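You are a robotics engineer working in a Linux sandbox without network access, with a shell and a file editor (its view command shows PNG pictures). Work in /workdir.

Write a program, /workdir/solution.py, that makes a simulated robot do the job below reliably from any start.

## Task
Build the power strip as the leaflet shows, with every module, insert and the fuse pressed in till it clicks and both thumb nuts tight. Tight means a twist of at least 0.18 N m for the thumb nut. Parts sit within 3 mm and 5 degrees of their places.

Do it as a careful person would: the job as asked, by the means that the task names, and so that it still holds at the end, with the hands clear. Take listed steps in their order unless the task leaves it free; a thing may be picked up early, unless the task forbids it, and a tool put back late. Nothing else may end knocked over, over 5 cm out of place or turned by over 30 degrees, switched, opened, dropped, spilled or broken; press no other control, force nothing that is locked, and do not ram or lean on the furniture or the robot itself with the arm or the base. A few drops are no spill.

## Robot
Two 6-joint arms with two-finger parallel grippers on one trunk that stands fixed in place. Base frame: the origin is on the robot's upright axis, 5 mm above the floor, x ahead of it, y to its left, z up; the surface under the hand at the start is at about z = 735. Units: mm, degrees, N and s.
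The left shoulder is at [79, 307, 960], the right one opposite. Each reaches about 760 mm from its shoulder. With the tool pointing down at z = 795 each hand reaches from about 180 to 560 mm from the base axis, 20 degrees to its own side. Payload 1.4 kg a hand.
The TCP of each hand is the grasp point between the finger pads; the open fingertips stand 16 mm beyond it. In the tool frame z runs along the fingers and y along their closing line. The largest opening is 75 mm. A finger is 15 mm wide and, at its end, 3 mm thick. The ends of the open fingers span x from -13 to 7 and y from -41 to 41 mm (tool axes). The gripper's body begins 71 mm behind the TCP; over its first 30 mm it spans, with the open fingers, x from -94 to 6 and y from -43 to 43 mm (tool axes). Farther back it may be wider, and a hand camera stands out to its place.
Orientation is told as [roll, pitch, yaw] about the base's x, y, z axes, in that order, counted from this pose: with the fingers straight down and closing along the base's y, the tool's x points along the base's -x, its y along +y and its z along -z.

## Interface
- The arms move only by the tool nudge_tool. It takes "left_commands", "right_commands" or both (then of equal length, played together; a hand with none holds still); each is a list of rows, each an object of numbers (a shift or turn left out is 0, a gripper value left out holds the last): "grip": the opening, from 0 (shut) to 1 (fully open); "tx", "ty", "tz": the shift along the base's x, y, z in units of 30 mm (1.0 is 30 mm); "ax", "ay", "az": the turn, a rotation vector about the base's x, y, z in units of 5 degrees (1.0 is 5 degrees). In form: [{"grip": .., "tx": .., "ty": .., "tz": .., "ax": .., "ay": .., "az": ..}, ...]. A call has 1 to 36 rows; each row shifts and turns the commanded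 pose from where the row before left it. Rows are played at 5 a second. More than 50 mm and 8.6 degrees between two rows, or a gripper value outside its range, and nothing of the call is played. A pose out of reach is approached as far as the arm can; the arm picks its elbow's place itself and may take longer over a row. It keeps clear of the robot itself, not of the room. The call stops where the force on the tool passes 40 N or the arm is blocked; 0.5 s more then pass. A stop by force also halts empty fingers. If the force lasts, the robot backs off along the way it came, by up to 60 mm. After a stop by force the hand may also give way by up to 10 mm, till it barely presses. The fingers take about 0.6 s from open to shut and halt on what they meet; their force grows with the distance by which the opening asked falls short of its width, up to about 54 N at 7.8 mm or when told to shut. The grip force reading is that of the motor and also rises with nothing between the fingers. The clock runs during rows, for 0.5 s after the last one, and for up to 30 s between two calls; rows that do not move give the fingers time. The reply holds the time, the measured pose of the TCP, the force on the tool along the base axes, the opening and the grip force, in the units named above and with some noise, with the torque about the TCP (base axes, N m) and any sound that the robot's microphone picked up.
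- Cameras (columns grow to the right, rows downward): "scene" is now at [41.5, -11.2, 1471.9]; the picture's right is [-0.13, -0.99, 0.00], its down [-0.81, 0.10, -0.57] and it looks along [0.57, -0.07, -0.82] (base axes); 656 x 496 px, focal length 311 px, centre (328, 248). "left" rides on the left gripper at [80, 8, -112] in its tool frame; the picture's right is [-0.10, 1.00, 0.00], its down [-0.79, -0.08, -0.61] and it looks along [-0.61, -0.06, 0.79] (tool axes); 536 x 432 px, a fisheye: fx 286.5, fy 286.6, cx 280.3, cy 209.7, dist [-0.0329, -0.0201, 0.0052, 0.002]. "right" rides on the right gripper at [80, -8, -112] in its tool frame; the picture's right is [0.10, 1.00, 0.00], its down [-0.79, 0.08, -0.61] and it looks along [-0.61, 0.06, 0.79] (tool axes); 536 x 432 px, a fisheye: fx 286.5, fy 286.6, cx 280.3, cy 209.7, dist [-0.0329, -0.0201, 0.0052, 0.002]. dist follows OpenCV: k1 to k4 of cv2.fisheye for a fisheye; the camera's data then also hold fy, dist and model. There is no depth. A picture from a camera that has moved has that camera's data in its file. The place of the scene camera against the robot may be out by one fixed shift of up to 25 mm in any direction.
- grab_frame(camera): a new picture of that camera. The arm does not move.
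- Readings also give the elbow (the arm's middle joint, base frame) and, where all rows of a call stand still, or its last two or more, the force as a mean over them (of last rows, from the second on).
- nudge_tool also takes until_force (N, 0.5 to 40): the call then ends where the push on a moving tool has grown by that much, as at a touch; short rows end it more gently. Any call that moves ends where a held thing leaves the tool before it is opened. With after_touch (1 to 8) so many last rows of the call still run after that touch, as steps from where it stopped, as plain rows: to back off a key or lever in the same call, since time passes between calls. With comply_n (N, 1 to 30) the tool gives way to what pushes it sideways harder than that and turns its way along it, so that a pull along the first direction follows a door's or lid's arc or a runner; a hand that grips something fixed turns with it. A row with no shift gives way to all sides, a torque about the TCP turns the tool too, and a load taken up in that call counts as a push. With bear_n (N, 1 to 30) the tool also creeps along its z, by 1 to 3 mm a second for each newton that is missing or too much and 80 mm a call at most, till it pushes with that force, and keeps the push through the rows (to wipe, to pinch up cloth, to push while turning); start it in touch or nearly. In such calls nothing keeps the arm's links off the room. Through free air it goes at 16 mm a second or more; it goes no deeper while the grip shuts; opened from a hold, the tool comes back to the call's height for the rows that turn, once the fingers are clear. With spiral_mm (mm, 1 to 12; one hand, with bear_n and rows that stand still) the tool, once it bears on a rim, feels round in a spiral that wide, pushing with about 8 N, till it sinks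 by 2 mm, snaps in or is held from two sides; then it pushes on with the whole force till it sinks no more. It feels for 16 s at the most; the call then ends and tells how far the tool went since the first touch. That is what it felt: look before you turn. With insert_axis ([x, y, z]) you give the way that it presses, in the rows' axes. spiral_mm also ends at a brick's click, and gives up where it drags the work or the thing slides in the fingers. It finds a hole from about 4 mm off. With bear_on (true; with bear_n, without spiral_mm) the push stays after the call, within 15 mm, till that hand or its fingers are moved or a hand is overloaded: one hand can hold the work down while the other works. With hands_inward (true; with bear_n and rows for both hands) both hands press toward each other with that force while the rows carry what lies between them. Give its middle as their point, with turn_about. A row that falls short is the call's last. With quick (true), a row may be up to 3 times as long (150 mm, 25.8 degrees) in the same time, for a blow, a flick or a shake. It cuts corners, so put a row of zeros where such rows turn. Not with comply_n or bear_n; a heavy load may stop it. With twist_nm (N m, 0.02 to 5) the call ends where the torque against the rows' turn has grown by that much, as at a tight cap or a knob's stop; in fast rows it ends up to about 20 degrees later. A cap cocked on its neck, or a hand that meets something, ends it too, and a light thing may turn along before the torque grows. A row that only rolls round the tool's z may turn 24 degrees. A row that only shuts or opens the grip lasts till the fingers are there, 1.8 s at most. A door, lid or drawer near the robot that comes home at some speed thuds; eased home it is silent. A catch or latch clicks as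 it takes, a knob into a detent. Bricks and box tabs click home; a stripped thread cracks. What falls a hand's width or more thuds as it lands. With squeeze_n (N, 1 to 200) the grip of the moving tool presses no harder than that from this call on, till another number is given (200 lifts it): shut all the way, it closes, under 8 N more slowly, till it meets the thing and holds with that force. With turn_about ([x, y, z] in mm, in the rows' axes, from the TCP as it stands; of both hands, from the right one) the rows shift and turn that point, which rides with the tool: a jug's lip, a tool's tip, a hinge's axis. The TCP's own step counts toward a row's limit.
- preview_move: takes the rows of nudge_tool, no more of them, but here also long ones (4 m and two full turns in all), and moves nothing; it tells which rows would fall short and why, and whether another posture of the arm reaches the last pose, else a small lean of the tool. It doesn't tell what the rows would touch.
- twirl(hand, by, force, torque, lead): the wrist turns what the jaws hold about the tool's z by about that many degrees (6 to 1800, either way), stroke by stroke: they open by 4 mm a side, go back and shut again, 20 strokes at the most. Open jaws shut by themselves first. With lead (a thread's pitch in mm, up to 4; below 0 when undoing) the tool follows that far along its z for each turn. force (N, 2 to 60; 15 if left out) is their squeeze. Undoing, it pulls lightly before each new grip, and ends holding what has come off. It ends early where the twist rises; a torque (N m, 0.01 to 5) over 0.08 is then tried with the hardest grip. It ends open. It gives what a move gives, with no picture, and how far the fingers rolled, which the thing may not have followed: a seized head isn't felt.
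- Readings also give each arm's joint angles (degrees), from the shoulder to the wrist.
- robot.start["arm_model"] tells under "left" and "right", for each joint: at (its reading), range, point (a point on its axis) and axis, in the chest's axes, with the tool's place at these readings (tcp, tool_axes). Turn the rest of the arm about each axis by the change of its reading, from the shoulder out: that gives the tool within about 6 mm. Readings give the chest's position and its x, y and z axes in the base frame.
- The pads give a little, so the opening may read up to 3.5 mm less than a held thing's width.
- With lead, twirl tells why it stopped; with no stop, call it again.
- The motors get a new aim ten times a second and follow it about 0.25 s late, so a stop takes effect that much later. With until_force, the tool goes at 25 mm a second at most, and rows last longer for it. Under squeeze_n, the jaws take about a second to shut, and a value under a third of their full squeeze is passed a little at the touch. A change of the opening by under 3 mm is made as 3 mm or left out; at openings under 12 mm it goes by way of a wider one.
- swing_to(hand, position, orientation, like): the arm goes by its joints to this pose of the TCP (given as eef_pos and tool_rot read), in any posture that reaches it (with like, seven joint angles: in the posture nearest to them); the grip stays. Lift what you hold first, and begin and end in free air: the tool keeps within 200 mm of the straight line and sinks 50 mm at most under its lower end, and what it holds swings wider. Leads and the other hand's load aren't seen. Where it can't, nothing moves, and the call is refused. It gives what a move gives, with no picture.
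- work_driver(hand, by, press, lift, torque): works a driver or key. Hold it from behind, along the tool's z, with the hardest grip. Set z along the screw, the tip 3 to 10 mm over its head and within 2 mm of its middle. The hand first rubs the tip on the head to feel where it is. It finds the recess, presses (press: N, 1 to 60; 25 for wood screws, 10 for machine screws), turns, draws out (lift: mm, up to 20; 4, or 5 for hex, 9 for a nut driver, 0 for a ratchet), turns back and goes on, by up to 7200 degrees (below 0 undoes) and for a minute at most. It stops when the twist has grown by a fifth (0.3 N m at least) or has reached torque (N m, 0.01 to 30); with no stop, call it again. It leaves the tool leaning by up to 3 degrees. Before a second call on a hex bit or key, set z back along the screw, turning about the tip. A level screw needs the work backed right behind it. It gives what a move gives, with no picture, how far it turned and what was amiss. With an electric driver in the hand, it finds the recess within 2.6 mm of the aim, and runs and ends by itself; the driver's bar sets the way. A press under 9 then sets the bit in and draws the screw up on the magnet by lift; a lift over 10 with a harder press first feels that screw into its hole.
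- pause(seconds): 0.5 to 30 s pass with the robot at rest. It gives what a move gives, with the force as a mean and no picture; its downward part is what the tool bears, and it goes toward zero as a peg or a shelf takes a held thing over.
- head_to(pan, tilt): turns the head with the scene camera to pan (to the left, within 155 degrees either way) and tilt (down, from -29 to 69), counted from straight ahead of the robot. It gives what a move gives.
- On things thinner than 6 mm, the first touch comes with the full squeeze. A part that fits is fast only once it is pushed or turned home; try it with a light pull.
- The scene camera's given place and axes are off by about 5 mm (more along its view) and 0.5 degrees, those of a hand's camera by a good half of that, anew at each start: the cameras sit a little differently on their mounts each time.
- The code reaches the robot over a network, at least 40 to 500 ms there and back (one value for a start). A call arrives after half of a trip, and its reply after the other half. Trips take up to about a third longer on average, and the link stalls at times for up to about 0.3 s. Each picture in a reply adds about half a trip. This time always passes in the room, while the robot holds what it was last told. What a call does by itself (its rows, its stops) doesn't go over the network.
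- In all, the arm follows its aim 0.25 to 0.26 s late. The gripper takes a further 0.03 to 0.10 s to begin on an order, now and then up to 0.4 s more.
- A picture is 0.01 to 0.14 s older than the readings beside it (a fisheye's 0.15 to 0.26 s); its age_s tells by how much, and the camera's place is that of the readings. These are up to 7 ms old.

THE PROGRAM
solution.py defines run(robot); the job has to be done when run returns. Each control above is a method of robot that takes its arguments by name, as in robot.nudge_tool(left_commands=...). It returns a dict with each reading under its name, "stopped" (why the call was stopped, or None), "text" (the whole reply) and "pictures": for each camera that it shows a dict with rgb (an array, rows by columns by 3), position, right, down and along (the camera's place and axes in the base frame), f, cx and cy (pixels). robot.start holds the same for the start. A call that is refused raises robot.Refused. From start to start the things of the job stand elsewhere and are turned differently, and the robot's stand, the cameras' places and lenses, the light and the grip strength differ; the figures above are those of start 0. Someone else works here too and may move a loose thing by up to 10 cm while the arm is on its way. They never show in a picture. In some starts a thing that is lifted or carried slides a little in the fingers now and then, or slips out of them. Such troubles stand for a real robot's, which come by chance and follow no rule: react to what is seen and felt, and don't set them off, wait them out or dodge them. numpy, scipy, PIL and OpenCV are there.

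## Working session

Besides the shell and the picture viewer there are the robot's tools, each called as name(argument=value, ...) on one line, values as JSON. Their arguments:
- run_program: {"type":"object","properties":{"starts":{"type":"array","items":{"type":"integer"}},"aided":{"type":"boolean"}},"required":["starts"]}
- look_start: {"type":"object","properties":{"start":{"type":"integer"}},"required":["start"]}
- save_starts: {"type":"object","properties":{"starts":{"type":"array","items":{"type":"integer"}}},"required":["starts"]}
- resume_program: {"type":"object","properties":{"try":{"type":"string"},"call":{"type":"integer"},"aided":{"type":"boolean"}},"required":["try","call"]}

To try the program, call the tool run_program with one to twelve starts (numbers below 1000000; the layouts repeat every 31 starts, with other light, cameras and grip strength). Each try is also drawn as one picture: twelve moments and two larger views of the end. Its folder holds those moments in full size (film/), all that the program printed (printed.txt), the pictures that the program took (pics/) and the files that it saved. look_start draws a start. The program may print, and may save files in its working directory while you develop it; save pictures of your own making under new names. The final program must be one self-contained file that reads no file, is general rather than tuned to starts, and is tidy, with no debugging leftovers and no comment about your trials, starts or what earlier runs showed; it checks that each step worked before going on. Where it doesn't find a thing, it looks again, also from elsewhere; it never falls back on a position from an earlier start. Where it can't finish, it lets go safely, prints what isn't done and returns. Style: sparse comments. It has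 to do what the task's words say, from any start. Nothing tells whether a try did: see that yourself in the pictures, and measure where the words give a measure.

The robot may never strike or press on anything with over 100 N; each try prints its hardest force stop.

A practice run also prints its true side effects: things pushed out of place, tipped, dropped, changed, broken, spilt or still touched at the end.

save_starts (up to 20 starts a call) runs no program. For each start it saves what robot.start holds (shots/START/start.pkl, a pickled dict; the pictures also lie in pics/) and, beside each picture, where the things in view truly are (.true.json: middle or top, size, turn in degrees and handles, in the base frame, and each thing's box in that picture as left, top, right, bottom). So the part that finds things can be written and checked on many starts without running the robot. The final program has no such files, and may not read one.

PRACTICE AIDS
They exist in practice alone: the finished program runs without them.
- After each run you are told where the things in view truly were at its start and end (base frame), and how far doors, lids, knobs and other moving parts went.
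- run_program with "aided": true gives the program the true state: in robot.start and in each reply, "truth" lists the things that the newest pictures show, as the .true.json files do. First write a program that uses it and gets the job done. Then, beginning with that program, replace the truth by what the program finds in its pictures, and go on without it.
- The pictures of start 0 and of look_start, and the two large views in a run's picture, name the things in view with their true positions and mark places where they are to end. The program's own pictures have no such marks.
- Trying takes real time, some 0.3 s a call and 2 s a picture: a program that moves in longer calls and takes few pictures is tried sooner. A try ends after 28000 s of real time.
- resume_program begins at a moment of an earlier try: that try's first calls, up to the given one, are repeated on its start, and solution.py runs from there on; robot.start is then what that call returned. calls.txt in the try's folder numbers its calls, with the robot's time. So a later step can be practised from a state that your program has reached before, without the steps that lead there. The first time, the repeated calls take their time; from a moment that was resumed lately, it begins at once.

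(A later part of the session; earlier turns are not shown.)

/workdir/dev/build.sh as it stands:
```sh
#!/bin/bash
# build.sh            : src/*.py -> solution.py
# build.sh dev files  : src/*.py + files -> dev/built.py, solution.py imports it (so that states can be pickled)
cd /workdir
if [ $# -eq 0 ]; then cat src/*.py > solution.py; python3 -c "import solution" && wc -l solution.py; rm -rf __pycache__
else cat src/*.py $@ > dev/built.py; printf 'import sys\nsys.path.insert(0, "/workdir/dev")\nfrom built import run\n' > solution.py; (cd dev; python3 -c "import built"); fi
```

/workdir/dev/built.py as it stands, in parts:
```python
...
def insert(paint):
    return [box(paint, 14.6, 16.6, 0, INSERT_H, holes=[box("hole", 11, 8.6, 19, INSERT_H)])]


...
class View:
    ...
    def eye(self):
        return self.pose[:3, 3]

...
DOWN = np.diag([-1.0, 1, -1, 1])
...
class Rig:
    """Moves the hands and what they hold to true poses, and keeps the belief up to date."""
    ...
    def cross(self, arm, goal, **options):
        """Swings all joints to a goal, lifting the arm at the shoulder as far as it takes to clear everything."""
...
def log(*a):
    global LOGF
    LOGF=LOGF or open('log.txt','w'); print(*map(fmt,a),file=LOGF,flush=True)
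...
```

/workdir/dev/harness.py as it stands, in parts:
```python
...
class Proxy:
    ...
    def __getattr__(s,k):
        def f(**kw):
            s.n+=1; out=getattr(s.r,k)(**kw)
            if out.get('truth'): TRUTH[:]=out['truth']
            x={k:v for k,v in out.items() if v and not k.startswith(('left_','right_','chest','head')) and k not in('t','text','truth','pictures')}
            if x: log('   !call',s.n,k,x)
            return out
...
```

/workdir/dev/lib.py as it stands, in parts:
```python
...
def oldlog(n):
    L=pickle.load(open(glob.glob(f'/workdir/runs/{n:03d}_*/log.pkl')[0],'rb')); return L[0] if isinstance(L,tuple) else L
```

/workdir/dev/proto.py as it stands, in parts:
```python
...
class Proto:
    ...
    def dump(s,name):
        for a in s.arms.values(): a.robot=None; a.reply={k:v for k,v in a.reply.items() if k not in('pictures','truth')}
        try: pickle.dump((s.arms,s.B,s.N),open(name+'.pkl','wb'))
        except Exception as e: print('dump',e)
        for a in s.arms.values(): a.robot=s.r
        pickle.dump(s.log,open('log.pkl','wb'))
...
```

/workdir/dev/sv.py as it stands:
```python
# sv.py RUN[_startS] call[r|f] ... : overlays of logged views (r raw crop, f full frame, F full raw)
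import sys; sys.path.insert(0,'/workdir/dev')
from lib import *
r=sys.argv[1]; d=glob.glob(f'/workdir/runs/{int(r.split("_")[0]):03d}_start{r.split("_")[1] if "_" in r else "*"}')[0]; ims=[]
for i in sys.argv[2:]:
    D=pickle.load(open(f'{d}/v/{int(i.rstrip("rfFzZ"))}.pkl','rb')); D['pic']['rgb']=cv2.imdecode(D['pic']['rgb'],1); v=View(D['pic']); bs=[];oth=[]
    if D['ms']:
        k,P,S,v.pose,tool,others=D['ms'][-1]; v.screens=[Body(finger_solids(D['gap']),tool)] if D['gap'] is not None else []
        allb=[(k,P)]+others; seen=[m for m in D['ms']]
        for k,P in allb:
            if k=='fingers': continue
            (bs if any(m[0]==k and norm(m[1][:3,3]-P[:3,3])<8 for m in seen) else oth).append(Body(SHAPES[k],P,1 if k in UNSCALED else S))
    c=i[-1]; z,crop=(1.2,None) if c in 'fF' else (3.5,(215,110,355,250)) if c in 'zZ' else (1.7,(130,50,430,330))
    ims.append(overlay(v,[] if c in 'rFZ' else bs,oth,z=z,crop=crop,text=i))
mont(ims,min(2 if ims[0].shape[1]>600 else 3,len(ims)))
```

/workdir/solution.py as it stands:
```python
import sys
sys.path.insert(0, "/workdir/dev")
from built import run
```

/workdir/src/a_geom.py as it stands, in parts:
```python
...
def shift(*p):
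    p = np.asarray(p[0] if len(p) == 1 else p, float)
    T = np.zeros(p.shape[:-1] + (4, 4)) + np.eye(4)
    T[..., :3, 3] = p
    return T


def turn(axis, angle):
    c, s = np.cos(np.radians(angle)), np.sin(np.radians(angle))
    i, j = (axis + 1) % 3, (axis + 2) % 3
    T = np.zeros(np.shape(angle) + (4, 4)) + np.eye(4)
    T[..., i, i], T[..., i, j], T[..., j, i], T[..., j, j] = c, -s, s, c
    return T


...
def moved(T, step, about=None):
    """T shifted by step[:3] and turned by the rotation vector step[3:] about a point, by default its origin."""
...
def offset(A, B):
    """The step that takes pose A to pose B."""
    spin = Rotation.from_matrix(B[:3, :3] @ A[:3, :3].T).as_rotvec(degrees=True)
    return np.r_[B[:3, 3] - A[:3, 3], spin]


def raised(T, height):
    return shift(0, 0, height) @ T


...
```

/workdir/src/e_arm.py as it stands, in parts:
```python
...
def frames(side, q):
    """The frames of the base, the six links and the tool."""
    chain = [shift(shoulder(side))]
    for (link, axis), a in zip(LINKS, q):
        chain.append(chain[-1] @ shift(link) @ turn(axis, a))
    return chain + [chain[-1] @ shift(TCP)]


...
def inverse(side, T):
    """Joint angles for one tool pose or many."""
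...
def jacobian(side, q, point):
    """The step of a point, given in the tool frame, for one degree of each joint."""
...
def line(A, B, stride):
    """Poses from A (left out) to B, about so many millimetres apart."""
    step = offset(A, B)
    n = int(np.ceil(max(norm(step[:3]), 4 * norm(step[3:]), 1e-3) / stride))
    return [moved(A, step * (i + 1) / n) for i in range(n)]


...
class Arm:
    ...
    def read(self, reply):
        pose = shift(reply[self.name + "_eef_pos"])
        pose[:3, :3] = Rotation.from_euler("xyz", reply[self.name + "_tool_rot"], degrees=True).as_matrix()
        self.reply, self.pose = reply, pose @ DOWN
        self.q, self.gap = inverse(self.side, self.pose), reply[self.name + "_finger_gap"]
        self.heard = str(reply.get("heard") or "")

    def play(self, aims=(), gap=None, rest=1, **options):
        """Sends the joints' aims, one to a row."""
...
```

```bash
cd /workdir && grep -v "see .* \(channel\|fingers\) .*[0-9] $" runs/016_start2/log.txt | cut -c1-170 | head -120
```

```text
   !call 1 nudge_tool {"left joints allow a turn about the tool's z of": [120.0, -120.0]}
   !call 2 nudge_tool {"right joints allow a turn about the tool's z of": [130.0, -120.0]}
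   !call 5 nudge_tool {"left joints allow a turn about the tool's z of": [30.0, -60.0]}
   !call 7 nudge_tool {"left joints allow a turn about the tool's z of": [40.0, -60.0]}
     see 8 fingers 0.85 110 s0 BAD
   !call 9 nudge_tool {"left joints allow a turn about the tool's z of": [100.0, -130.0]}
   !call 11 nudge_tool {"left joints allow a turn about the tool's z of": [70.0, -10.0]}
   !call 13 nudge_tool {"left joints allow a turn about the tool's z of": [70.0, -160.0]}
     see 14 fingers 0.79 75 s0 BAD
   !call 15 nudge_tool {"left joints allow a turn about the tool's z of": [0.0, -240.0]}
   !call 17 nudge_tool {"left joints allow a turn about the tool's z of": [120.0, -120.0]}
   !call 18 nudge_tool {"right joints allow a turn about the tool's z of": [190.0, -50.0]}
   !call 20 nudge_tool {"right joints allow a turn about the tool's z of": [70.0, -170.0]}
     see 21 fingers 0.73 97 s0 BAD
   !call 22 nudge_tool {"right joints allow a turn about the tool's z of": [10.0, -230.0]}
   !call 24 nudge_tool {"right joints allow a turn about the tool's z of": [120.0, -120.0]}
     see 25 fingers 0.75 86 s0 BAD
   !call 26 nudge_tool {"right joints allow a turn about the tool's z of": [240.0, 0.0]}
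     see 27 channel 0.69 1213 s0 BAD
   !call 28 nudge_tool {"right joints allow a turn about the tool's z of": [120.0, -120.0]}
   !call 30 nudge_tool {"right joints allow a turn about the tool's z of": [130.0, -120.0]}
   !call 31 nudge_tool {"left joints allow a turn about the tool's z of": [30.0, -30.0]}
identify blue insert 100.0 97.0 [-0.2 1.0 -0.0]
   !call 33 nudge_tool {"left joints allow a turn about the tool's z of": [30.0, -210.0]}
identify yellow insert 73.9 92.5 [0.9 0.4 0.0]
   !call 35 nudge_tool {"left joints allow a turn about the tool's z of": [120.0, -120.0]}
   !call 36 nudge_tool {"right joints allow a turn about the tool's z of": [120.0, -130.0]}
identify fuse 81.0 89.0 [-0.4 -0.9 0.2]
== CHECKPOINT 37 census 58s cpu 7
37 take fuse module right at [379.0 -460.0 731.8] w 48.6 lean 18.0 -> 18.0 [441.3 63.2 739.1] final 5.9
   !call 38 nudge_tool {"right joints allow a turn about the tool's z of": [50.0, -190.0]}
     see 39 fuse module 0.99 184 s2 
   !call 40 nudge_tool {"right joints allow a turn about the tool's z of": [50.0, -190.0]}
   !call 41 nudge_tool {"right joints allow a turn about the tool's z of": [50.0, -190.0]}
   !call 42 nudge_tool {"right joints allow a turn about the tool's z of": [50.0, -190.0]}
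   !call 43 nudge_tool {"right joints allow a turn about the tool's z of": [50.0, -190.0]}
   43 settle (2) [0.2 0.1 -0.1 -0.1 -0.3 -0.7]
   !call 44 nudge_tool {"right joints allow a turn about the tool's z of": [50.0, -190.0]}
   !call 45 nudge_tool {"right joints allow a turn about the tool's z of": [50.0, -190.0]}
     see 46 fuse module 0.89 156 s0 
   46 take (9) gap 47.9 inhand [0.3 0.0 0.2 0.1 -0.0 -0.0]
   !call 47 nudge_tool {"right joints allow a turn about the tool's z of": [160.0, -70.0]}
     see 48 channel 0.10 63 s0 BAD
     see 48 fuse module 0.85 130 s0 
   !call 49 nudge_tool {"right joints allow a turn about the tool's z of": [160.0, -70.0]}
   !call 50 nudge_tool {"right joints allow a turn about the tool's z of": [160.0, -70.0]}
   !call 51 nudge_tool {"right joints allow a turn about the tool's z of": [160.0, -70.0]}
   !call 52 nudge_tool {"right joints allow a turn about the tool's z of": [160.0, -70.0]}
   !call 53 nudge_tool {"right joints allow a turn about the tool's z of": [160.0, -70.0]}
   !call 54 nudge_tool {"right joints allow a turn about the tool's z of": [160.0, -70.0]}
   !call 55 nudge_tool {"right joints allow a turn about the tool's z of": [160.0, -70.0]}
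   55 settle (6) [-1.0 -1.6 -1.6 0.2 0.3 -0.1]
   !call 56 nudge_tool {"right joints allow a turn about the tool's z of": [160.0, -70.0]}
     see 57 channel 0.16 116 s0 BAD
     see 57 fuse module 0.85 120 s0 
   !call 58 nudge_tool {"right joints allow a turn about the tool's z of": [160.0, -70.0]}
   !call 59 nudge_tool {"right joints allow a turn about the tool's z of": [160.0, -70.0]}
   !call 60 nudge_tool {"right joints allow a turn about the tool's z of": [160.0, -70.0]}
   !call 61 nudge_tool {"right joints allow a turn about the tool's z of": [160.0, -70.0]}
   !call 62 nudge_tool {"right joints allow a turn about the tool's z of": [160.0, -70.0]}
   !call 63 nudge_tool {"right joints allow a turn about the tool's z of": [160.0, -70.0]}
   63 settle (6) [-0.5 -0.4 -4.5 0.1 0.4 -0.6]
   !call 64 nudge_tool {"right joints allow a turn about the tool's z of": [160.0, -70.0]}
   64 h28 [4.4 -3.5 19.3 -1.0 -0.8 -0.3] 
   !call 65 nudge_tool {"right joints allow a turn about the tool's z of": [160.0, -70.0]}
   65 h17 [3.3 -2.1 11.6 -0.5 -0.3 0.1] 
   !call 66 nudge_tool {"right joints allow a turn about the tool's z of": [160.0, -70.0]}
   66 h10 [-1.0 1.6 11.4 0.1 0.3 -0.4] 
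   !call 67 nudge_tool {"right joints allow a turn about the tool's z of": [160.0, -70.0]}
   67 h4 [-1.4 1.4 11.6 0.2 0.5 -0.2] 
   !call 68 nudge_tool {"right joints allow a turn about the tool's z of": [160.0, -70.0]}
   68 F3 [-1.0 3.0 12.6 0.4 0.6 -0.2] 
   !call 69 nudge_tool {"right joints allow a turn about the tool's z of": [160.0, -70.0]}
   69 F6 [-2.0 3.1 13.0 0.5 0.8 -0.2] 
   !call 70 nudge_tool {"right joints allow a turn about the tool's z of": [160.0, -70.0]}
   70 F9 [-2.0 2.9 13.8 0.4 0.9 -0.2] 
   !call 71 nudge_tool {"right joints allow a turn about the tool's z of": [160.0, -70.0]}
   71 F12 [-3.0 2.9 14.7 0.4 1.0 -0.1] 
   !call 72 nudge_tool {"right joints allow a turn about the tool's z of": [160.0, -70.0]}
   72 F15 [-4.1 2.8 15.1 0.5 1.0 0.0] 
   !call 73 nudge_tool {"right joints allow a turn about the tool's z of": [160.0, -70.0]}
   73 F18 [-5.7 3.4 16.6 0.6 1.4 0.1] 
   !call 74 nudge_tool {"right joints allow a turn about the tool's z of": [160.0, -70.0]}
   74 F21 [-5.8 1.7 16.4 0.5 1.3 0.2] 
   !call 75 nudge_tool {"right joints allow a turn about the tool's z of": [160.0, -70.0]}
   75 F24 [-6.7 2.5 18.3 0.6 1.3 0.5] 
   !call 76 nudge_tool {"right joints allow a turn about the tool's z of": [160.0, -70.0]}
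   76 F28 [-6.5 0.8 13.9 0.3 1.1 0.5] 
   !call 77 nudge_tool {"right joints allow a turn about the tool's z of": [160.0, -70.0]}
     see 78 channel 0.17 165 s3 BAD
     see 78 fuse module 0.70 93 s0 
   78 seen [-6.5 0.8 13.9 0.3 1.0 0.5] 
   !call 79 nudge_tool {"right joints allow a turn about the tool's z of": [160.0, -70.0]}
   79 relaxed [-0.2 2.8 11.3 0.3 0.1 0.1] 
   !call 80 nudge_tool {"right joints allow a turn about the tool's z of": [160.0, -70.0]}
   !call 81 nudge_tool {"right joints allow a turn about the tool's z of": [160.0, -70.0]}
   !call 82 nudge_tool {"right joints allow a turn about the tool's z of": [160.0, -70.0]}
     see 83 channel 0.12 80 s1 BAD
     see 83 fuse module 0.32 41 s12 BAD
   83 released [0.6 2.5 10.7 0.3 -0.1 0.1] 
{'name': 'fuse module', 'centre': [444.0, 65.0, 767.0], 'yaw': -92.0, 'tilt': 24, 'foot_top_z': [739.0, 795.0]}
== CHECKPOINT 83 fuse module 122s cpu 9
83 take white module left at [416.0 206.0 731.6] w 48.5 lean 6.0 -> 6.0 [438.2 12.8 738.9] final 5.3
   !call 84 nudge_tool {"right joints allow a turn about the tool's z of": [130.0, -120.0]}
   !call 85 nudge_tool {"left joints allow a turn about the tool's z of": [70.0, -170.0]}
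     see 86 white module 0.83 135 s1 
   !call 87 nudge_tool {"left joints allow a turn about the tool's z of": [70.0, -170.0]}
   !call 88 nudge_tool {"left joints allow a turn about the tool's z of": [70.0, -170.0]}
   !call 89 nudge_tool {"left joints allow a turn about the tool's z of": [70.0, -170.0]}
   !call 90 nudge_tool {"left joints allow a turn about the tool's z of": [70.0, -170.0]}
   !call 91 nudge_tool {"left joints allow a turn about the tool's z of": [70.0, -170.0]}
   91 settle (3) [0.8 -0.3 0.4 0.0 -0.5 0.2]
   !call 92 nudge_tool {"left joints allow a turn about the tool's z of": [70.0, -170.0]}
   !call 93 nudge_tool {"left joints allow a turn about the tool's z of": [70.0, -170.0]}
     see 94 white module 0.70 124 s0 
   94 take (11) gap 47.9 inhand [0.3 -0.0 1.0 0.0 -0.0 0.0]
   !call 95 nudge_tool {"left joints allow a turn about the tool's z of": [60.0, -170.0]}
     see 96 white module 0.70 145 s0 
   !call 97 nudge_tool {"left joints allow a turn about the tool's z of": [60.0, -170.0]}
   !call 98 nudge_tool {"left joints allow a turn about the tool's z of": [60.0, -170.0]}
```

```bash
cd /workdir && sed -i "s/'left_','right_','chest','head')) and k not in('t','text','truth','pictures')}/'left_','right_','chest','head','left joints','right joints')) and k not in('t','text','truth','pictures')}/" dev/harness.py && grep -v "joints allow" runs/016_start2/log.txt > /tmp/l.txt; grep "see .* channel" /tmp/l.txt | head -22 | awk '{printf "%s:%s/%s/%s%s ",$2,$4,$5,$6,$7}'; echo; sed -n '/^   94 take/,$p' /tmp/l.txt | cut -c1-150 | grep -v "F[369] \|F1[25]"; python3 dev/sv.py 16 19f 27f 39f 48f
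```

```text
4:0.80/182/s2 6:0.91/514/s3 8:0.93/1073/s5 10:0.93/993/s0 12:0.99/813/s2 14:0.93/975/s1 16:0.96/1716/s0 19:0.92/482/s4 21:0.80/907/s1 23:0.94/650/s20 25:0.90/1078/s0 27:0.69/1213/s0BAD 29:0.72/1164/s1 32:0.89/686/s0 34:1.00/12/s6 37:0.76/465/s7 48:0.10/63/s0BAD 57:0.16/116/s0BAD 78:0.17/165/s3BAD 83:0.12/80/s1BAD 86:0.84/269/s1 94:0.76/50/s0 
   94 take (11) gap 47.9 inhand [0.3 -0.0 1.0 0.0 -0.0 0.0]
     see 96 channel 0.93 631 s2 
     see 96 white module 0.70 145 s0 
   103 settle (6) [1.0 -0.2 -0.1 -0.5 0.1 -0.1]
     see 105 channel 0.94 816 s1 
     see 105 white module 0.71 129 s0 
   111 settle (6) [-0.4 -0.1 1.3 -0.5 0.3 -0.7]
   112 h28 [0.3 1.5 25.6 0.5 -0.1 -0.0] 
   113 h17 [-0.5 1.6 15.9 0.4 0.1 0.1] 
   114 h10 [0.4 1.0 12.4 0.3 -0.1 -0.4] 
   115 h4 [0.6 0.5 11.1 0.1 -0.1 -0.0] 
     see 122 channel 0.81 834 s0 
     see 122 white module 0.78 86 s0 
   122 seen [1.2 0.0 0.3 0.3 -0.2 0.1] 
   123 relaxed [-0.9 0.2 -1.3 0.3 -0.1 0.0] 
     see 127 channel 0.95 1207 s0 
     see 127 white module 0.91 152 s0 
   127 released [-0.9 0.1 -1.5 0.3 0.1 -0.0] 
{'name': 'mains module', 'centre': [438.0, 13.0, 759.0], 'yaw': 88.0, 'tilt': 0, 'foot_top_z': [740.0, 779.0]}
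== CHECKPOINT 127 white module 179s cpu 12
127 take red module right at [381.0 -365.0 731.7] w 48.5 lean 6.0 -> 6.0 [434.2 -38.9 739.0] final 5.5
     see 130 channel 0.35 87 s0 BAD
     see 130 red module 0.99 247 s2 
   135 settle (3) [1.3 -1.0 0.9 0.2 -0.6 0.2]
     see 138 channel 0.10 12 s0 BAD
     see 138 red module 0.93 217 s0 
   138 take (11) gap 47.9 inhand [0.4 0.1 1.2 0.0 0.3 0.2]
     see 140 channel 0.05 26 s0 BAD
     see 140 red module 0.87 194 s0 
   147 settle (6) [-0.4 0.4 1.2 0.9 -0.2 -0.2]
     see 149 channel 0.10 65 s0 BAD
     see 149 red module 0.88 201 s0 
   155 settle (6) [0.1 -0.6 1.4 0.5 -0.5 -0.1]
   156 h28 [2.8 -1.5 26.7 -0.1 -0.2 -0.3] 
   157 h17 [5.7 -6.0 13.5 -1.0 -0.9 -0.0] 
   158 h10 [5.7 -6.7 12.6 -1.3 -1.0 -0.5] 
   159 h4 [7.5 -7.1 7.8 -1.1 -1.1 -0.3] 
   165 F18 [3.9 -4.7 9.3 -0.1 -0.9 -0.1] 
   166 F21 [2.7 -4.9 9.0 0.2 -1.1 0.3] 
   167 F24 [2.4 -4.4 10.0 0.4 -1.2 0.3] 
   168 F28 [2.7 -5.5 6.9 0.1 -1.2 0.4] 
     see 170 channel 0.64 573 s9 
     see 170 red module 0.55 120 s0 BAD
   170 seen [1.4 0.1 8.7 0.7 -1.1 0.4] 
   171 relaxed [7.2 -4.3 3.9 -0.6 -2.1 0.2] 
     see 175 channel 0.05 39 s0 BAD
     see 175 red module 0.38 90 s1 BAD
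   175 released [7.3 -5.6 3.0 -0.7 -2.3 0.4] 
{'name': 'mains module', 'centre': [436.0, -43.0, 764.0], 'yaw': -92.0, 'tilt': 14, 'foot_top_z': [739.0, 789.0]}
== CHECKPOINT 175 red module 249s cpu 15
175 take white module right at [574.0 -387.0 731.7] w 48.5 lean 24.0 -> 24.0 [432.7 -90.8 739.1] final 6.1
     see 177 white module 0.45 70 s4 BAD
Traceback (most recent call last):
  File "/workdir/dev/built.py", line 1433, in run
    put_in(job,k,job.channel,(i-2.5)*BAY,FLOOR,38,(28,17,10,4),FS)
    ~~~~~~^^^^^^^^^^^^^^^^^^^^^^^^^^^^^^^^^^^^^^^^^^^^^^^^^^^^^^^^
  File "/workdir/dev/built.py", line 1417, in put_in
    part,twin=job.fetch(kind,raised(seat(),plan_h),28 if forces else 0); arm=part.carrier; goal=lambda:seat()@twin
              ~~~~~~~~~^^^^^^^^^^^^^^^^^^^^^^^^^^^^^^^^^^^^^^^^^^^^^^^^
  File "/workdir/dev/built.py", line 1319, in fetch
    self.take(part, move)
    ~~~~~~~~~^^^^^^^^^^^^
  File "/workdir/dev/built.py", line 1373, in g
    out=f(self,*a,**k)
  File "/workdir/dev/built.py", line 1274, in take
    raise Trouble(f"the {part.kind} isn't where it was")
built.Trouble: the white module isn't where it was
```

View /tmp/a.png

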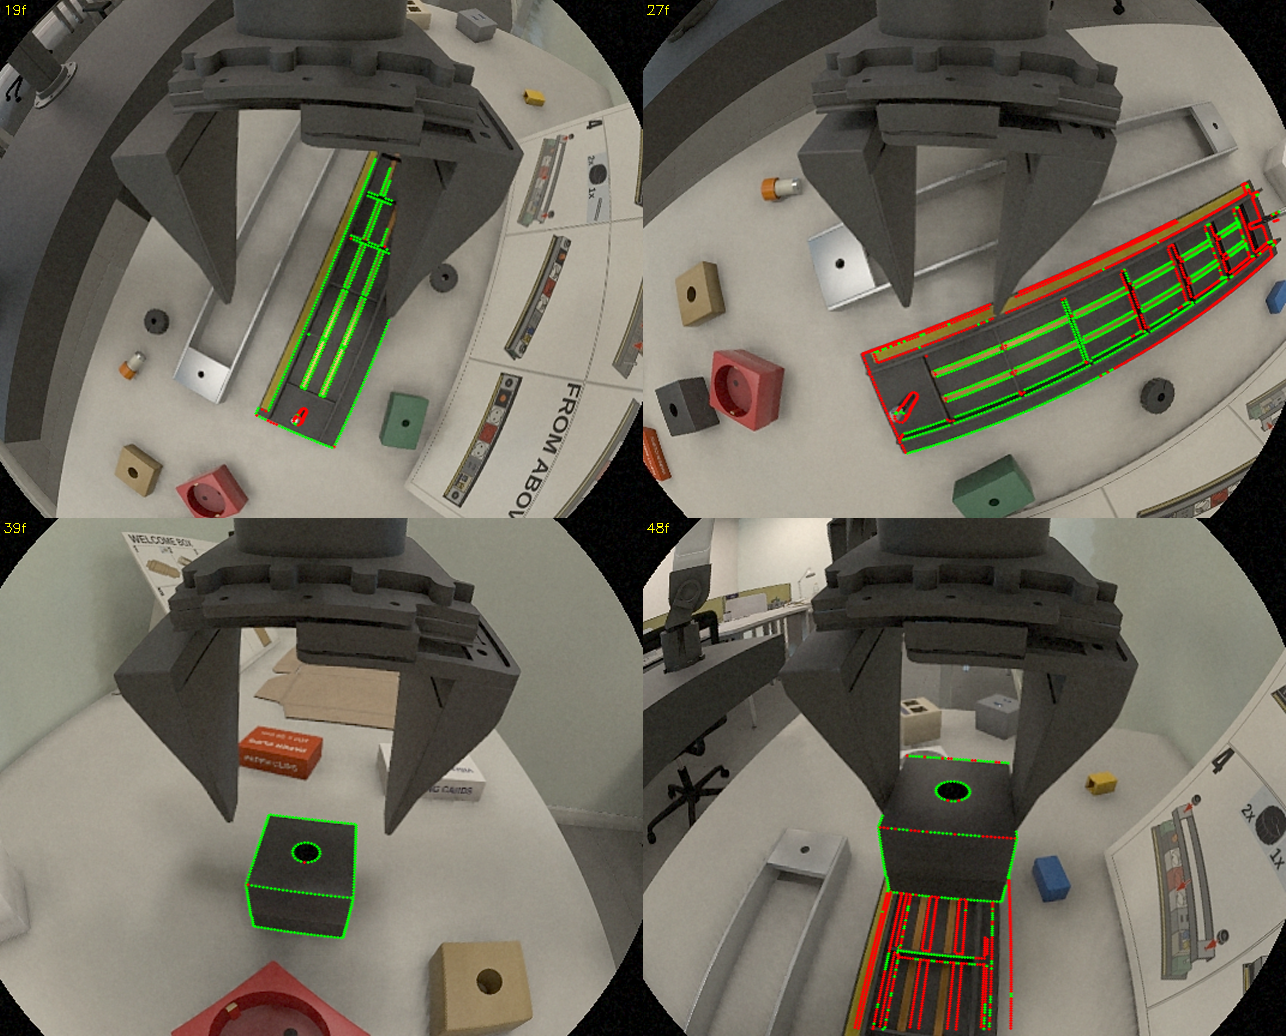

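```bash
cd /workdir && cat > dev/e4.py <<'EOF'
import pickle
def run(robot):
    s=Rig(robot); a=s.arms[1]; log=[]
    def rec(tag): log.append((tag,a.aim.copy(),a.q.copy(),np.delete(a.reply['right_joint angles'],2),np.array(a.reply['right_force']),a.reply['t']))
    g=inverse(-1,shift(480,-150,860)@turn(2,70)@DOWN); E=np.eye(6)
    s.cross(a,g); rec('swing')
    for i in range(5): a.play(); rec('hold')
    for j in (2,1,3):
        for i in range(14): a.play([a.aim+.15*E[j]]); rec(f'j{j+1}+')
        for i in range(18): a.play([a.aim-.15*E[j]]); rec(f'j{j+1}-')
    T=frames(-1,g)[-1]
    for n in (1,3,8):
      for i in range(6):
        a.play([inverse(-1,P) for P in line(frames(-1,a.aim)[-1],raised(T,15*(-1)**i),30.1/n)]); rec(f'z{n}')
    pickle.dump(log,open('log.pkl','wb'))
EOF
dev/build.sh dev/e4.py
cat > /tmp/t.py <<'EOF'
import sys; sys.path.insert(0,'/workdir/dev')
from lib import *
L=oldlog(17); 
A=np.array([l[1] for l in L]);Q=np.array([l[2] for l in L]);R=np.array([l[3] for l in L]); print((R-Q).mean(0),(R-Q).std(0),(R+Q).std(0))
im=np.full((900,1250,3),255,'uint8')
for j in range(6):
    for X,c in((A,(0,0,255)),(Q,(255,0,0))):
        pts=np.c_[np.arange(len(L))*10+10,75+150*j-(X[:,j]-Q[:,j].mean())*28].astype(np.int32); cv2.polylines(im,[pts],False,c,1,cv2.LINE_AA)
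        for p in pts: cv2.circle(im,tuple(map(int,p)),2,c,-1)
cv2.imwrite('/tmp/a.png',im)
for l in L[-18:]: print(l[0],offset(frames(-1,l[1])[-1],frames(-1,l[2])[-1]),l[1]-l[2])
EOF
```

```text
(no output)
```

run_program(starts=[2], aided=true)

```text
start 2: the program ran to its end; ended at 133 s after 120 calls; force stops 0; side effects: none; picture: runs/017_start2/film.png
truly, at the start (base frame, mm): module channel middle [435.0, -65.0, 763.0], turned -92.0 degrees; end block middle [237.0, -70.0, 750.0], turned -121.0 degrees; end block middle [520.0, -215.0, 750.0], turned 8.0 degrees; strip cover middle [334.0, -71.0, 745.0], turned -92.0 degrees; fuse module middle [379.0, -460.0, 753.0], turned 89.0 degrees; mains module middle [416.0, 206.0, 753.0], turned 113.0 degrees; mains module middle [381.0, -365.0, 753.0], turned -127.0 degrees; mains module middle [574.0, -387.0, 753.0], turned -44.0 degrees; charger module middle [498.0, 366.0, 753.0], turned 141.0 degrees; data module middle [389.0, 335.0, 753.0], turned -58.0 degrees; data insert middle [520.0, 107.0, 741.0], turned -79.0 degrees; data insert middle [601.0, 238.0, 741.0], turned 22.0 degrees; fuse carrier middle [239.0, -279.0, 742.0], turned 123.0 degrees; thumb nut middle [513.0, -74.0, 741.0], turned 145.0 degrees; thumb nut middle [250.0, -221.0, 741.0], turned -104.0 degrees; fuse block middle [287.0, -398.0, 744.0], turned -93.0 degrees
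truly, at the end (base frame, mm): module channel middle [435.0, -65.0, 763.0], turned -92.0 degrees; end block middle [237.0, -70.0, 750.0], turned -121.0 degrees; end block middle [520.0, -215.0, 750.0], turned 8.0 degrees; strip cover middle [334.0, -71.0, 745.0], turned -92.0 degrees; fuse module middle [379.0, -460.0, 753.0], turned 89.0 degrees; mains module middle [416.0, 206.0, 753.0], turned 113.0 degrees; mains module middle [381.0, -365.0, 753.0], turned -127.0 degrees; mains module middle [574.0, -387.0, 753.0], turned -44.0 degrees; charger module middle [498.0, 366.0, 753.0], turned 141.0 degrees; data module middle [389.0, 335.0, 753.0], turned -58.0 degrees; data insert middle [520.0, 107.0, 741.0], turned -79.0 degrees; data insert middle [601.0, 238.0, 741.0], turned 22.0 degrees; fuse carrier middle [239.0, -279.0, 742.0], turned 123.0 degrees; thumb nut middle [513.0, -74.0, 741.0], turned 145.0 degrees; thumb nut middle [250.0, -221.0, 741.0], turned -104.0 degrees; power strip leaflet middle [659.0, -77.0, 866.0], turned -93.0 degrees
```

```bash
cd /workdir && python3 /tmp/t.py
```

```text
[-0.02  0.01  0.01 -0.   90.   -0.01] [0.03 0.06 0.1  0.08 0.04 0.04] [0.12 1.17 2.2  2.25 0.12 0.19]
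z1 [ -2.7   -2.7  -11.7   -0.73   1.22   0.19] [ 0.09 -0.99 -1.08  0.66 -0.18  0.28]
z1 [ 0.2  -1.1  -1.8  -0.19  0.07  0.2 ] [ 0.07 -0.15 -0.17  0.19 -0.15  0.27]
z1 [ -2.2   -2.9  -10.9   -0.67   1.09   0.09] [ 0.15 -0.91 -1.01  0.66 -0.17  0.24]
z1 [ 1.2  -1.2   0.2  -0.07 -0.19  0.1 ] [ 0.14  0.02  0.    0.12 -0.14  0.24]
z1 [ -3.3   -3.1  -11.9   -0.73   1.22   0.19] [ 0.11 -0.77 -1.52  0.88 -0.18  0.3 ]
z1 [ 0.7  -1.3  -0.2  -0.07 -0.19  0.1 ] [ 0.12  0.15 -0.32  0.31 -0.14  0.22]
z3 [ -2.5   -2.7  -10.6   -0.61   0.96   0.19] [ 0.1  -0.64 -1.42  0.93 -0.17  0.3 ]
z3 [ 0.2  -1.2   1.   -0.07 -0.19  0.1 ] [ 0.09  0.32 -0.36  0.18 -0.14  0.19]
z3 [-1.8  -2.3  -9.3  -0.55  0.84  0.2 ] [ 0.1  -0.67 -1.05  0.74 -0.17  0.29]
z3 [ 0.9  -0.5   2.1  -0.01 -0.32  0.2 ] [ 0.04  0.3  -0.05  0.03 -0.13  0.24]
z3 [ -2.1   -2.5  -10.    -0.55   0.84   0.2 ] [ 0.1  -0.58 -1.38  0.97 -0.17  0.3 ]
z3 [ 1.   -0.5   2.5  -0.01 -0.32  0.1 ] [ 0.05  0.27  0.09 -0.08 -0.13  0.15]
z8 [-1.7  -2.   -8.4  -0.49  0.71  0.2 ] [ 0.07 -0.53 -1.09  0.77 -0.16  0.26]
z8 [ 1.4  -0.8   2.8  -0.01 -0.32  0.1 ] [ 0.1   0.22  0.27 -0.2  -0.13  0.2 ]
z8 [-1.6  -2.2  -8.3  -0.49  0.71  0.2 ] [ 0.1  -0.53 -1.07  0.75 -0.16  0.29]
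z8 [ 0.3  -0.8   1.9  -0.07 -0.19  0.2 ] [ 0.04  0.31 -0.13 -0.04 -0.14  0.24]
z8 [-1.4  -2.   -8.4  -0.43  0.58  0.2 ] [ 0.08 -0.42 -1.25  0.98 -0.16  0.28]
z8 [ 1.2  -0.6   3.1  -0.01 -0.32  0.1 ] [ 0.07  0.26  0.26 -0.23 -0.13  0.17]
```

View /tmp/a.png

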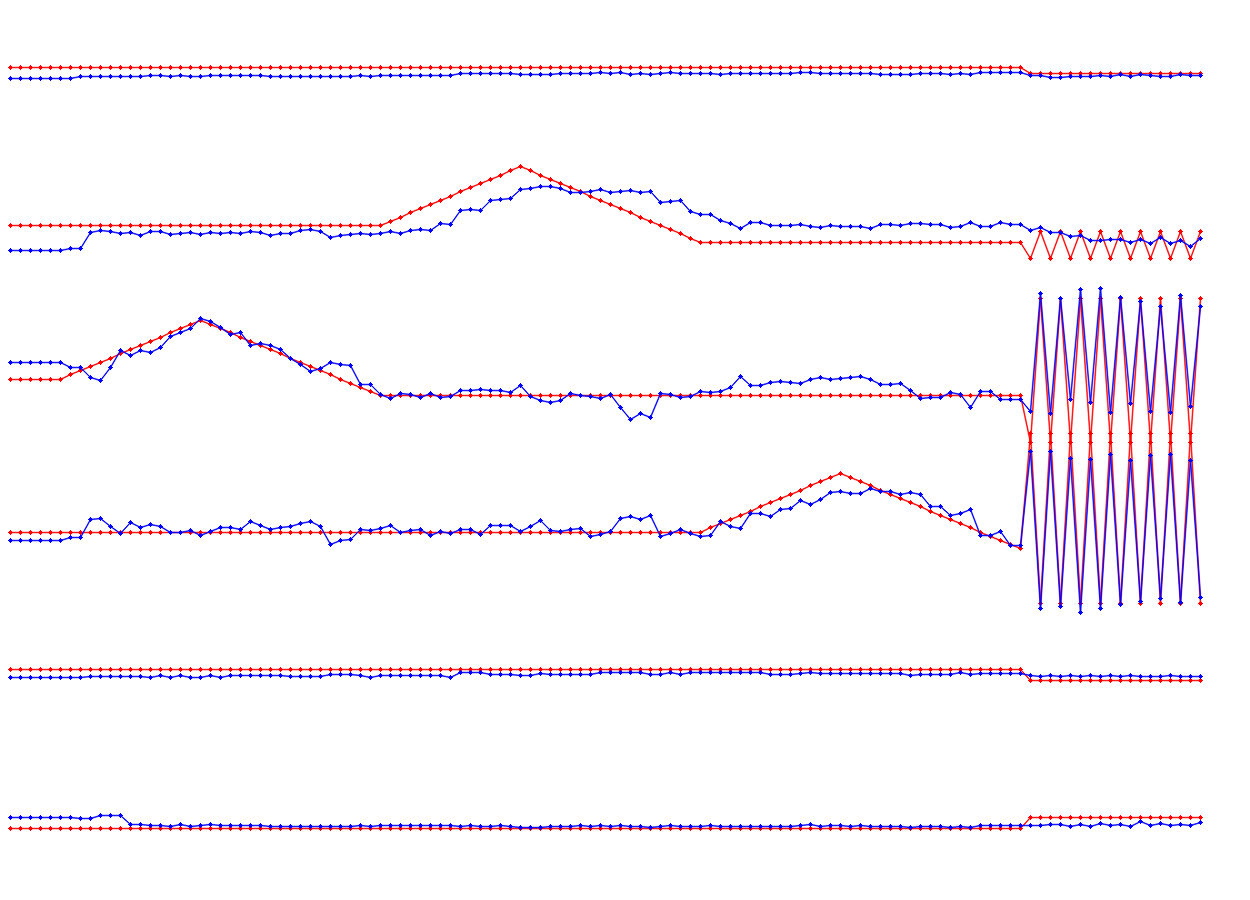

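```bash
cd /workdir && cat > dev/e4.py <<'EOF'
import pickle
def run(robot):
    s=Rig(robot); a=s.arms[1]; log=[]
    def rec(tag): log.append((tag,a.aim.copy(),a.q.copy(),np.delete(a.reply['right_joint angles'],2),np.array(a.reply['right_force']),a.reply['t']))
    g=inverse(-1,shift(480,-250,900)@turn(2,50)@DOWN); d=np.array([.6,1,-1.6,1,.6,.6])
    for tag,kw in (('plain',{}),('rest0',dict(rest=0)),('rest4',dict(rest=4)),('until',dict(until_force=40)),('quick',dict(quick=True)),('twist',dict(twist_nm=5)),('plain2',{}),('comply',dict(comply_n=30)),('plain3',{})):
        s.cross(a,g-9*d); a.play([g-6*d])
        for i in range(12): a.play([a.aim+d],**kw); rec(tag)
    s.cross(a,g)
    for i in range(12): a.play([a.aim+d*1e-4]); rec('tiny')
    for i in range(12): a.play([a.aim+d*1e-2]); rec('small')
    pickle.dump(log,open('log.pkl','wb'))
EOF
dev/build.sh dev/e4.py
cat > /tmp/t.py <<'EOF'
import sys; sys.path.insert(0,'/workdir/dev')
from lib import *
L=oldlog(int(sys.argv[1]))
for tag in dict.fromkeys(l[0] for l in L):
    S=[l for l in L if l[0]==tag]; lag=np.array([l[1]-l[2] for l in S]); E=np.array([jacobian(-1,l[2],np.zeros(3))@(x-lag.mean(0)) for l,x in zip(S,lag)])
    print('%-7s'%tag,lag.mean(0),lag.std(0),E.std(0),round((S[-1][5]-S[0][5])/(len(S)-1),1))
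    if tag in('plain','plain2','rest4','comply'): print('    J3',lag[:,2])
EOF
```

```text
(no output)
```

run_program(starts=[2], aided=true)

```text
start 2: the program ran to its end; ended at 168 s after 151 calls; force stops 0; side effects: none; picture: runs/018_start2/film.png
truly, at the start (base frame, mm): module channel middle [435.0, -65.0, 763.0], turned -92.0 degrees; end block middle [237.0, -70.0, 750.0], turned -121.0 degrees; end block middle [520.0, -215.0, 750.0], turned 8.0 degrees; strip cover middle [334.0, -71.0, 745.0], turned -92.0 degrees; fuse module middle [379.0, -460.0, 753.0], turned 89.0 degrees; mains module middle [416.0, 206.0, 753.0], turned 113.0 degrees; mains module middle [381.0, -365.0, 753.0], turned -127.0 degrees; mains module middle [574.0, -387.0, 753.0], turned -44.0 degrees; charger module middle [498.0, 366.0, 753.0], turned 141.0 degrees; data module middle [389.0, 335.0, 753.0], turned -58.0 degrees; data insert middle [520.0, 107.0, 741.0], turned -79.0 degrees; data insert middle [601.0, 238.0, 741.0], turned 22.0 degrees; fuse carrier middle [239.0, -279.0, 742.0], turned 123.0 degrees; thumb nut middle [513.0, -74.0, 741.0], turned 145.0 degrees; thumb nut middle [250.0, -221.0, 741.0], turned -104.0 degrees; fuse block middle [287.0, -398.0, 744.0], turned -93.0 degrees
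truly, at the end (base frame, mm): module channel middle [435.0, -65.0, 763.0], turned -92.0 degrees; end block middle [237.0, -70.0, 750.0], turned -121.0 degrees; end block middle [520.0, -215.0, 750.0], turned 8.0 degrees; strip cover middle [334.0, -71.0, 745.0], turned -92.0 degrees; fuse module middle [379.0, -460.0, 753.0], turned 89.0 degrees; mains module middle [416.0, 206.0, 753.0], turned 113.0 degrees; mains module middle [381.0, -365.0, 753.0], turned -127.0 degrees; mains module middle [574.0, -387.0, 753.0], turned -44.0 degrees; charger module middle [498.0, 366.0, 753.0], turned 141.0 degrees; data module middle [389.0, 335.0, 753.0], turned -58.0 degrees; data insert middle [520.0, 107.0, 741.0], turned -79.0 degrees; data insert middle [601.0, 238.0, 741.0], turned 22.0 degrees; fuse carrier middle [239.0, -279.0, 742.0], turned 123.0 degrees; thumb nut middle [513.0, -74.0, 741.0], turned 145.0 degrees; thumb nut middle [250.0, -221.0, 741.0], turned -104.0 degrees; power strip leaflet middle [659.0, -77.0, 866.0], turned -93.0 degrees
```

```bash
cd /workdir && python3 /tmp/t.py 18
```

```text
plain   [ 0.34  0.68 -0.42  0.35  0.5   0.48] [0.05 0.21 0.29 0.21 0.09 0.16] [0.28 0.25 0.54 0.1  0.13 0.15] 1.0
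    J3 [-0.28 -0.9  -0.22 -0.65 -0.66 -0.1  -0.49 -0.87  0.03 -0.23 -0.54 -0.16]
rest0   [ 0.36  0.75 -0.61  0.49  0.5   0.54] [0.06 0.17 0.26 0.21 0.11 0.11] [0.27 0.33 0.47 0.1  0.13 0.09] 0.8
rest4   [ 0.34  0.66 -0.45  0.44  0.54  0.51] [0.06 0.21 0.32 0.26 0.1  0.16] [0.42 0.44 0.5  0.11 0.16 0.16] 1.6
    J3 [-0.85 -0.23 -0.66 -0.66 -0.05 -0.28 -0.71  0.11 -0.3  -0.3  -0.41 -1.01]
until   [ 0.36  0.56 -0.31  0.38  0.49  0.49] [0.08 0.25 0.38 0.28 0.1  0.11] [0.42 0.47 0.47 0.12 0.15 0.12] 1.0
quick   [ 0.36  0.56 -0.29  0.38  0.49  0.55] [0.05 0.15 0.24 0.18 0.11 0.12] [0.31 0.26 0.45 0.1  0.12 0.1 ] 1.0
twist   [ 0.38  0.43 -0.14  0.35  0.49  0.53] [0.05 0.3  0.52 0.38 0.11 0.11] [0.38 0.44 0.5  0.12 0.16 0.13] 1.0
plain2  [0.4  0.23 0.28 0.13 0.51 0.53] [0.07 0.25 0.42 0.28 0.09 0.13] [0.48 0.42 0.43 0.1  0.12 0.12] 1.0
    J3 [-0.07 -0.41  0.07  0.31  0.09  0.52 -0.21  0.15  1.13  0.33  0.87  0.54]
comply  [0.4  0.1  0.48 0.1  0.52 0.55] [0.08 0.2  0.39 0.25 0.16 0.17] [0.43 0.4  0.56 0.14 0.13 0.14] 1.0
    J3 [0.08 0.4  0.14 0.5  0.48 0.28 0.68 0.48 0.19 0.34 0.48 1.66]
plain3  [0.44 0.14 0.36 0.25 0.5  0.57] [0.06 0.23 0.39 0.27 0.09 0.13] [0.53 0.34 0.43 0.1  0.14 0.13] 1.0
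tiny    [-0.16 -2.03  2.14 -1.24 -0.36 -0.36] [0. 0. 0. 0. 0. 0.] [0. 0. 0. 0. 0. 0.] 1.0
small   [-0.12 -1.96  2.04 -1.17 -0.32 -0.32] [0.02 0.03 0.06 0.03 0.02 0.02] [0.04 0.11 0.   0.02 0.01 0.  ] 1.0
```

```bash
cd /workdir && cat > /tmp/t2.py <<'EOF'
import sys; sys.path.insert(0,'/workdir/dev')
from lib import *
L=oldlog(18); D=[]
for tag in list(dict.fromkeys(l[0] for l in L))[:9]:
    S=[l for l in L if l[0]==tag]; lag=np.array([l[1]-l[2] for l in S]); fr=np.array([.35,.75,-.5,.4,.5,.5])
    A=[frames(-1,l[1])[-1] for l in S]; I=[frames(-1,l[2]+fr)[-1] for l in S]
    v=lambda T:np.r_[T[:3,3],Rotation.from_matrix((T@DOWN)[:3,:3]).as_euler('xyz',degrees=True)]
    P=np.array([v(T) for T in A]); E=np.array([v(T) for T in I])-P; D.append((P,E))
    if tag in('plain','rest0'): print(tag); print(np.c_[P,E])
    else: print(tag,E.mean(0))
fs=np.arange(.3,4,.005)
for k in range(6):
    pw=np.array([sum(abs(((E[:,k]-E[:,k].mean())*np.exp(2j*np.pi*f*P[:,k])).sum())**2/6/((E[:,k]-E[:,k].mean())**2).sum() for P,E in D)/9 for f in fs]); o=np.argsort(-pw)[:6]; print(k,1/fs[o],pw[o])
EOF
python3 /tmp/t2.py
```

```text
plain
[[ 473.13 -266.16  899.82    0.86   -3.5    50.03   -0.02    0.46   -1.34    0.14    0.22    0.  ]
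 [ 474.7  -262.99  899.92    0.72   -2.79   50.02   -0.59   -0.11   -0.55    0.07   -0.08    0.11]
 [ 476.16 -259.78  899.99    0.56   -2.09   50.01   -0.09   -0.     -0.03    0.01    0.21   -0.17]
 [ 477.54 -256.55  900.02    0.39   -1.39   50.     -0.29    0.27   -0.78    0.07    0.01   -0.06]
 [ 478.82 -253.29  900.03    0.2    -0.69   50.      0.31   -0.08    0.4    -0.05   -0.19    0.24]
 [ 480.   -250.    900.      0.      0.     50.      0.49   -0.16   -0.39    0.03    0.12   -0.15]
 [ 481.09 -246.69  899.94   -0.22    0.69   50.      0.09    0.33    0.66   -0.06   -0.07    0.05]
 [ 482.07 -243.37  899.86   -0.45    1.37   50.     -0.03   -0.29    0.14   -0.04   -0.16    0.15]
 [ 482.96 -240.02  899.74   -0.69    2.05   50.01    0.14   -0.23   -0.46    0.18    0.17   -0.15]
 [ 483.75 -236.66  899.6    -0.95    2.72   50.01    0.12    0.31   -0.13    0.13   -0.01   -0.05]
 [ 484.44 -233.3   899.43   -1.23    3.39   50.02   -0.19    0.35    0.24   -0.01    0.02    0.15]
 [ 485.03 -229.92  899.23   -1.51    4.05   50.02    0.19    0.07    0.13   -0.14    0.15   -0.26]]
rest0
[[ 473.13 -266.16  899.82    0.86   -3.5    50.03   -0.41    0.26   -1.04   -0.06    0.02   -0.  ]
 [ 474.7  -262.99  899.92    0.72   -2.79   50.02   -0.1    -0.11   -0.26    0.27    0.02    0.11]
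 [ 476.16 -259.78  899.99    0.56   -2.09   50.01    0.5     0.1    -1.14   -0.09    0.11    0.03]
 [ 477.54 -256.55  900.02    0.39   -1.39   50.      0.01   -0.23   -0.39    0.28    0.01    0.14]
 [ 478.82 -253.29  900.03    0.2    -0.69   50.     -0.19   -0.29    0.1     0.05    0.01   -0.06]
 [ 480.   -250.    900.      0.      0.     50.     -0.4    -0.57   -0.48   -0.06    0.02    0.15]
 [ 481.09 -246.69  899.94   -0.22    0.69   50.     -0.21   -0.17    0.07   -0.16   -0.17    0.05]
 [ 482.07 -243.37  899.86   -0.45    1.37   50.      0.06    0.31   -1.26    0.05    0.15    0.15]
 [ 482.96 -240.02  899.74   -0.69    2.05   50.01   -0.25   -0.83    0.25    0.08   -0.03   -0.05]
 [ 483.75 -236.66  899.6    -0.95    2.72   50.01    0.13    0.21   -0.52   -0.07    0.09    0.05]
 [ 484.44 -233.3   899.43   -1.23    3.39   50.02    0.11   -0.15   -0.76   -0.11    0.02   -0.15]
 [ 485.03 -229.92  899.23   -1.51    4.05   50.02    0.39    0.17   -0.27   -0.04   -0.15   -0.06]]
rest4 [ 0.27  0.25 -0.46  0.03 -0.03  0.02]
until [ 0.52  0.04 -0.6   0.    0.02 -0.01]
quick [ 0.65 -0.   -0.51 -0.   -0.    0.04]
twist [ 1.   -0.06 -0.83 -0.01  0.01  0.  ]
plain2 [ 1.66 -0.05 -0.56  0.01 -0.   -0.02]
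comply [ 2.25  0.1  -0.76 -0.   -0.03  0.  ]
plain3 [ 2.46 -0.26 -0.93 -0.06 -0.08 -0.02]
0 [0.72 0.72 0.73 0.72 0.73 0.72] [0.38 0.38 0.37 0.37 0.35 0.34]
1 [0.43 0.5  0.5  0.38 0.43 0.59] [0.34 0.33 0.33 0.33 0.32 0.32]
2 [1.24 1.25 1.23 1.26 1.23 1.27] [0.19 0.19 0.19 0.19 0.19 0.19]
3 [0.31 0.31 0.31 0.31 0.3  0.31] [0.39 0.39 0.39 0.39 0.39 0.39]
4 [1.12 1.13 1.12 1.14 0.43 0.43] [0.38 0.38 0.38 0.38 0.37 0.37]
5 [0.25 0.25 0.25 0.25 0.25 0.25] [0. 0. 0. 0. 0. 0.]
```

```bash
cd /workdir && cat > dev/e4.py <<'EOF'
import pickle
def run(robot):
    s=Rig(robot); a=s.arms[1]; log=[]
    def rec(tag): log.append((tag,a.aim.copy(),a.q.copy(),np.delete(a.reply['right_joint angles'],2),np.array(a.reply['right_force']),a.reply['t']))
    def sync(q):
        T=frames(-1,q)[-1]; a.read(robot.swing_to(hand='right',position=[float(v) for v in T[:3,3]],orientation=[float(v) for v in Rotation.from_matrix((T@DOWN)[:3,:3]).as_euler('xyz',degrees=True)])); a.aim=q.copy()
    def raw(steps):
        T=frames(-1,a.aim)[-1]
        for st in steps: T=moved(T,np.array(st,float))
        a.read(robot.nudge_tool(right_commands=[dict(zip(("tx","ty","tz","ax","ay","az"),map(float,np.array(st)/[30,30,30,5,5,5]))) for st in steps])); a.aim=inverse(-1,T)
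    g=inverse(-1,shift(480,-250,900)@turn(2,50)@DOWN); d=np.array([.6,1,-1.6,1,.6,.6])
    for tag in ('swing','swing2'):
        s.cross(a,g-9*d); a.play([g-6*d])
        for i in range(12): sync(a.aim+d); rec(tag)
    for tag,u in (('whole',np.array([3,3,3,1,1,1.])),('whole2',np.array([3,3,3,1,1,1.]))):
        sync(g-9*d); sync(g-6*d)
        for i in range(8): raw([np.round(offset(frames(-1,a.aim)[-1],frames(-1,g+(-6+1.7*(i+1))*d)[-1])/u)*u]); rec(tag)
    for tag,st in (('t.045',[.045,.045,-.045,0,0,0]),('t.14',[.14,.14,-.14,0,0,0]),('r.02',[0,0,0,0,0,.02]),('r.07',[0,0,0,0,0,.07])):
        sync(g-9*d); sync(g-6*d)
        for i in range(10): raw([st]*36); rec(tag)
    sync(g-9*d); sync(g-6*d); raw([[10,10,0,0,0,0]])
    for i in range(30): raw([[.13,.13,0,0,0,0]]); rec('fine')
    pickle.dump(log,open('log.pkl','wb'))
EOF
dev/build.sh dev/e4.py
cat >> /tmp/t.py <<'EOF'
    if tag[1]=='.': print('    ',*[offset(frames(-1,l[1])[-1],frames(-1,l[2])[-1]) for l in S[3::3]])
    if tag[:5] in('swing','whole'): print('    J3',lag[:,2],'J6',lag[:,5])
    if tag=='fine': print((np.array([l[2]-S[0][2] for l in S]).T*100).round().astype(int))
EOF
```

```text
(no output)
```

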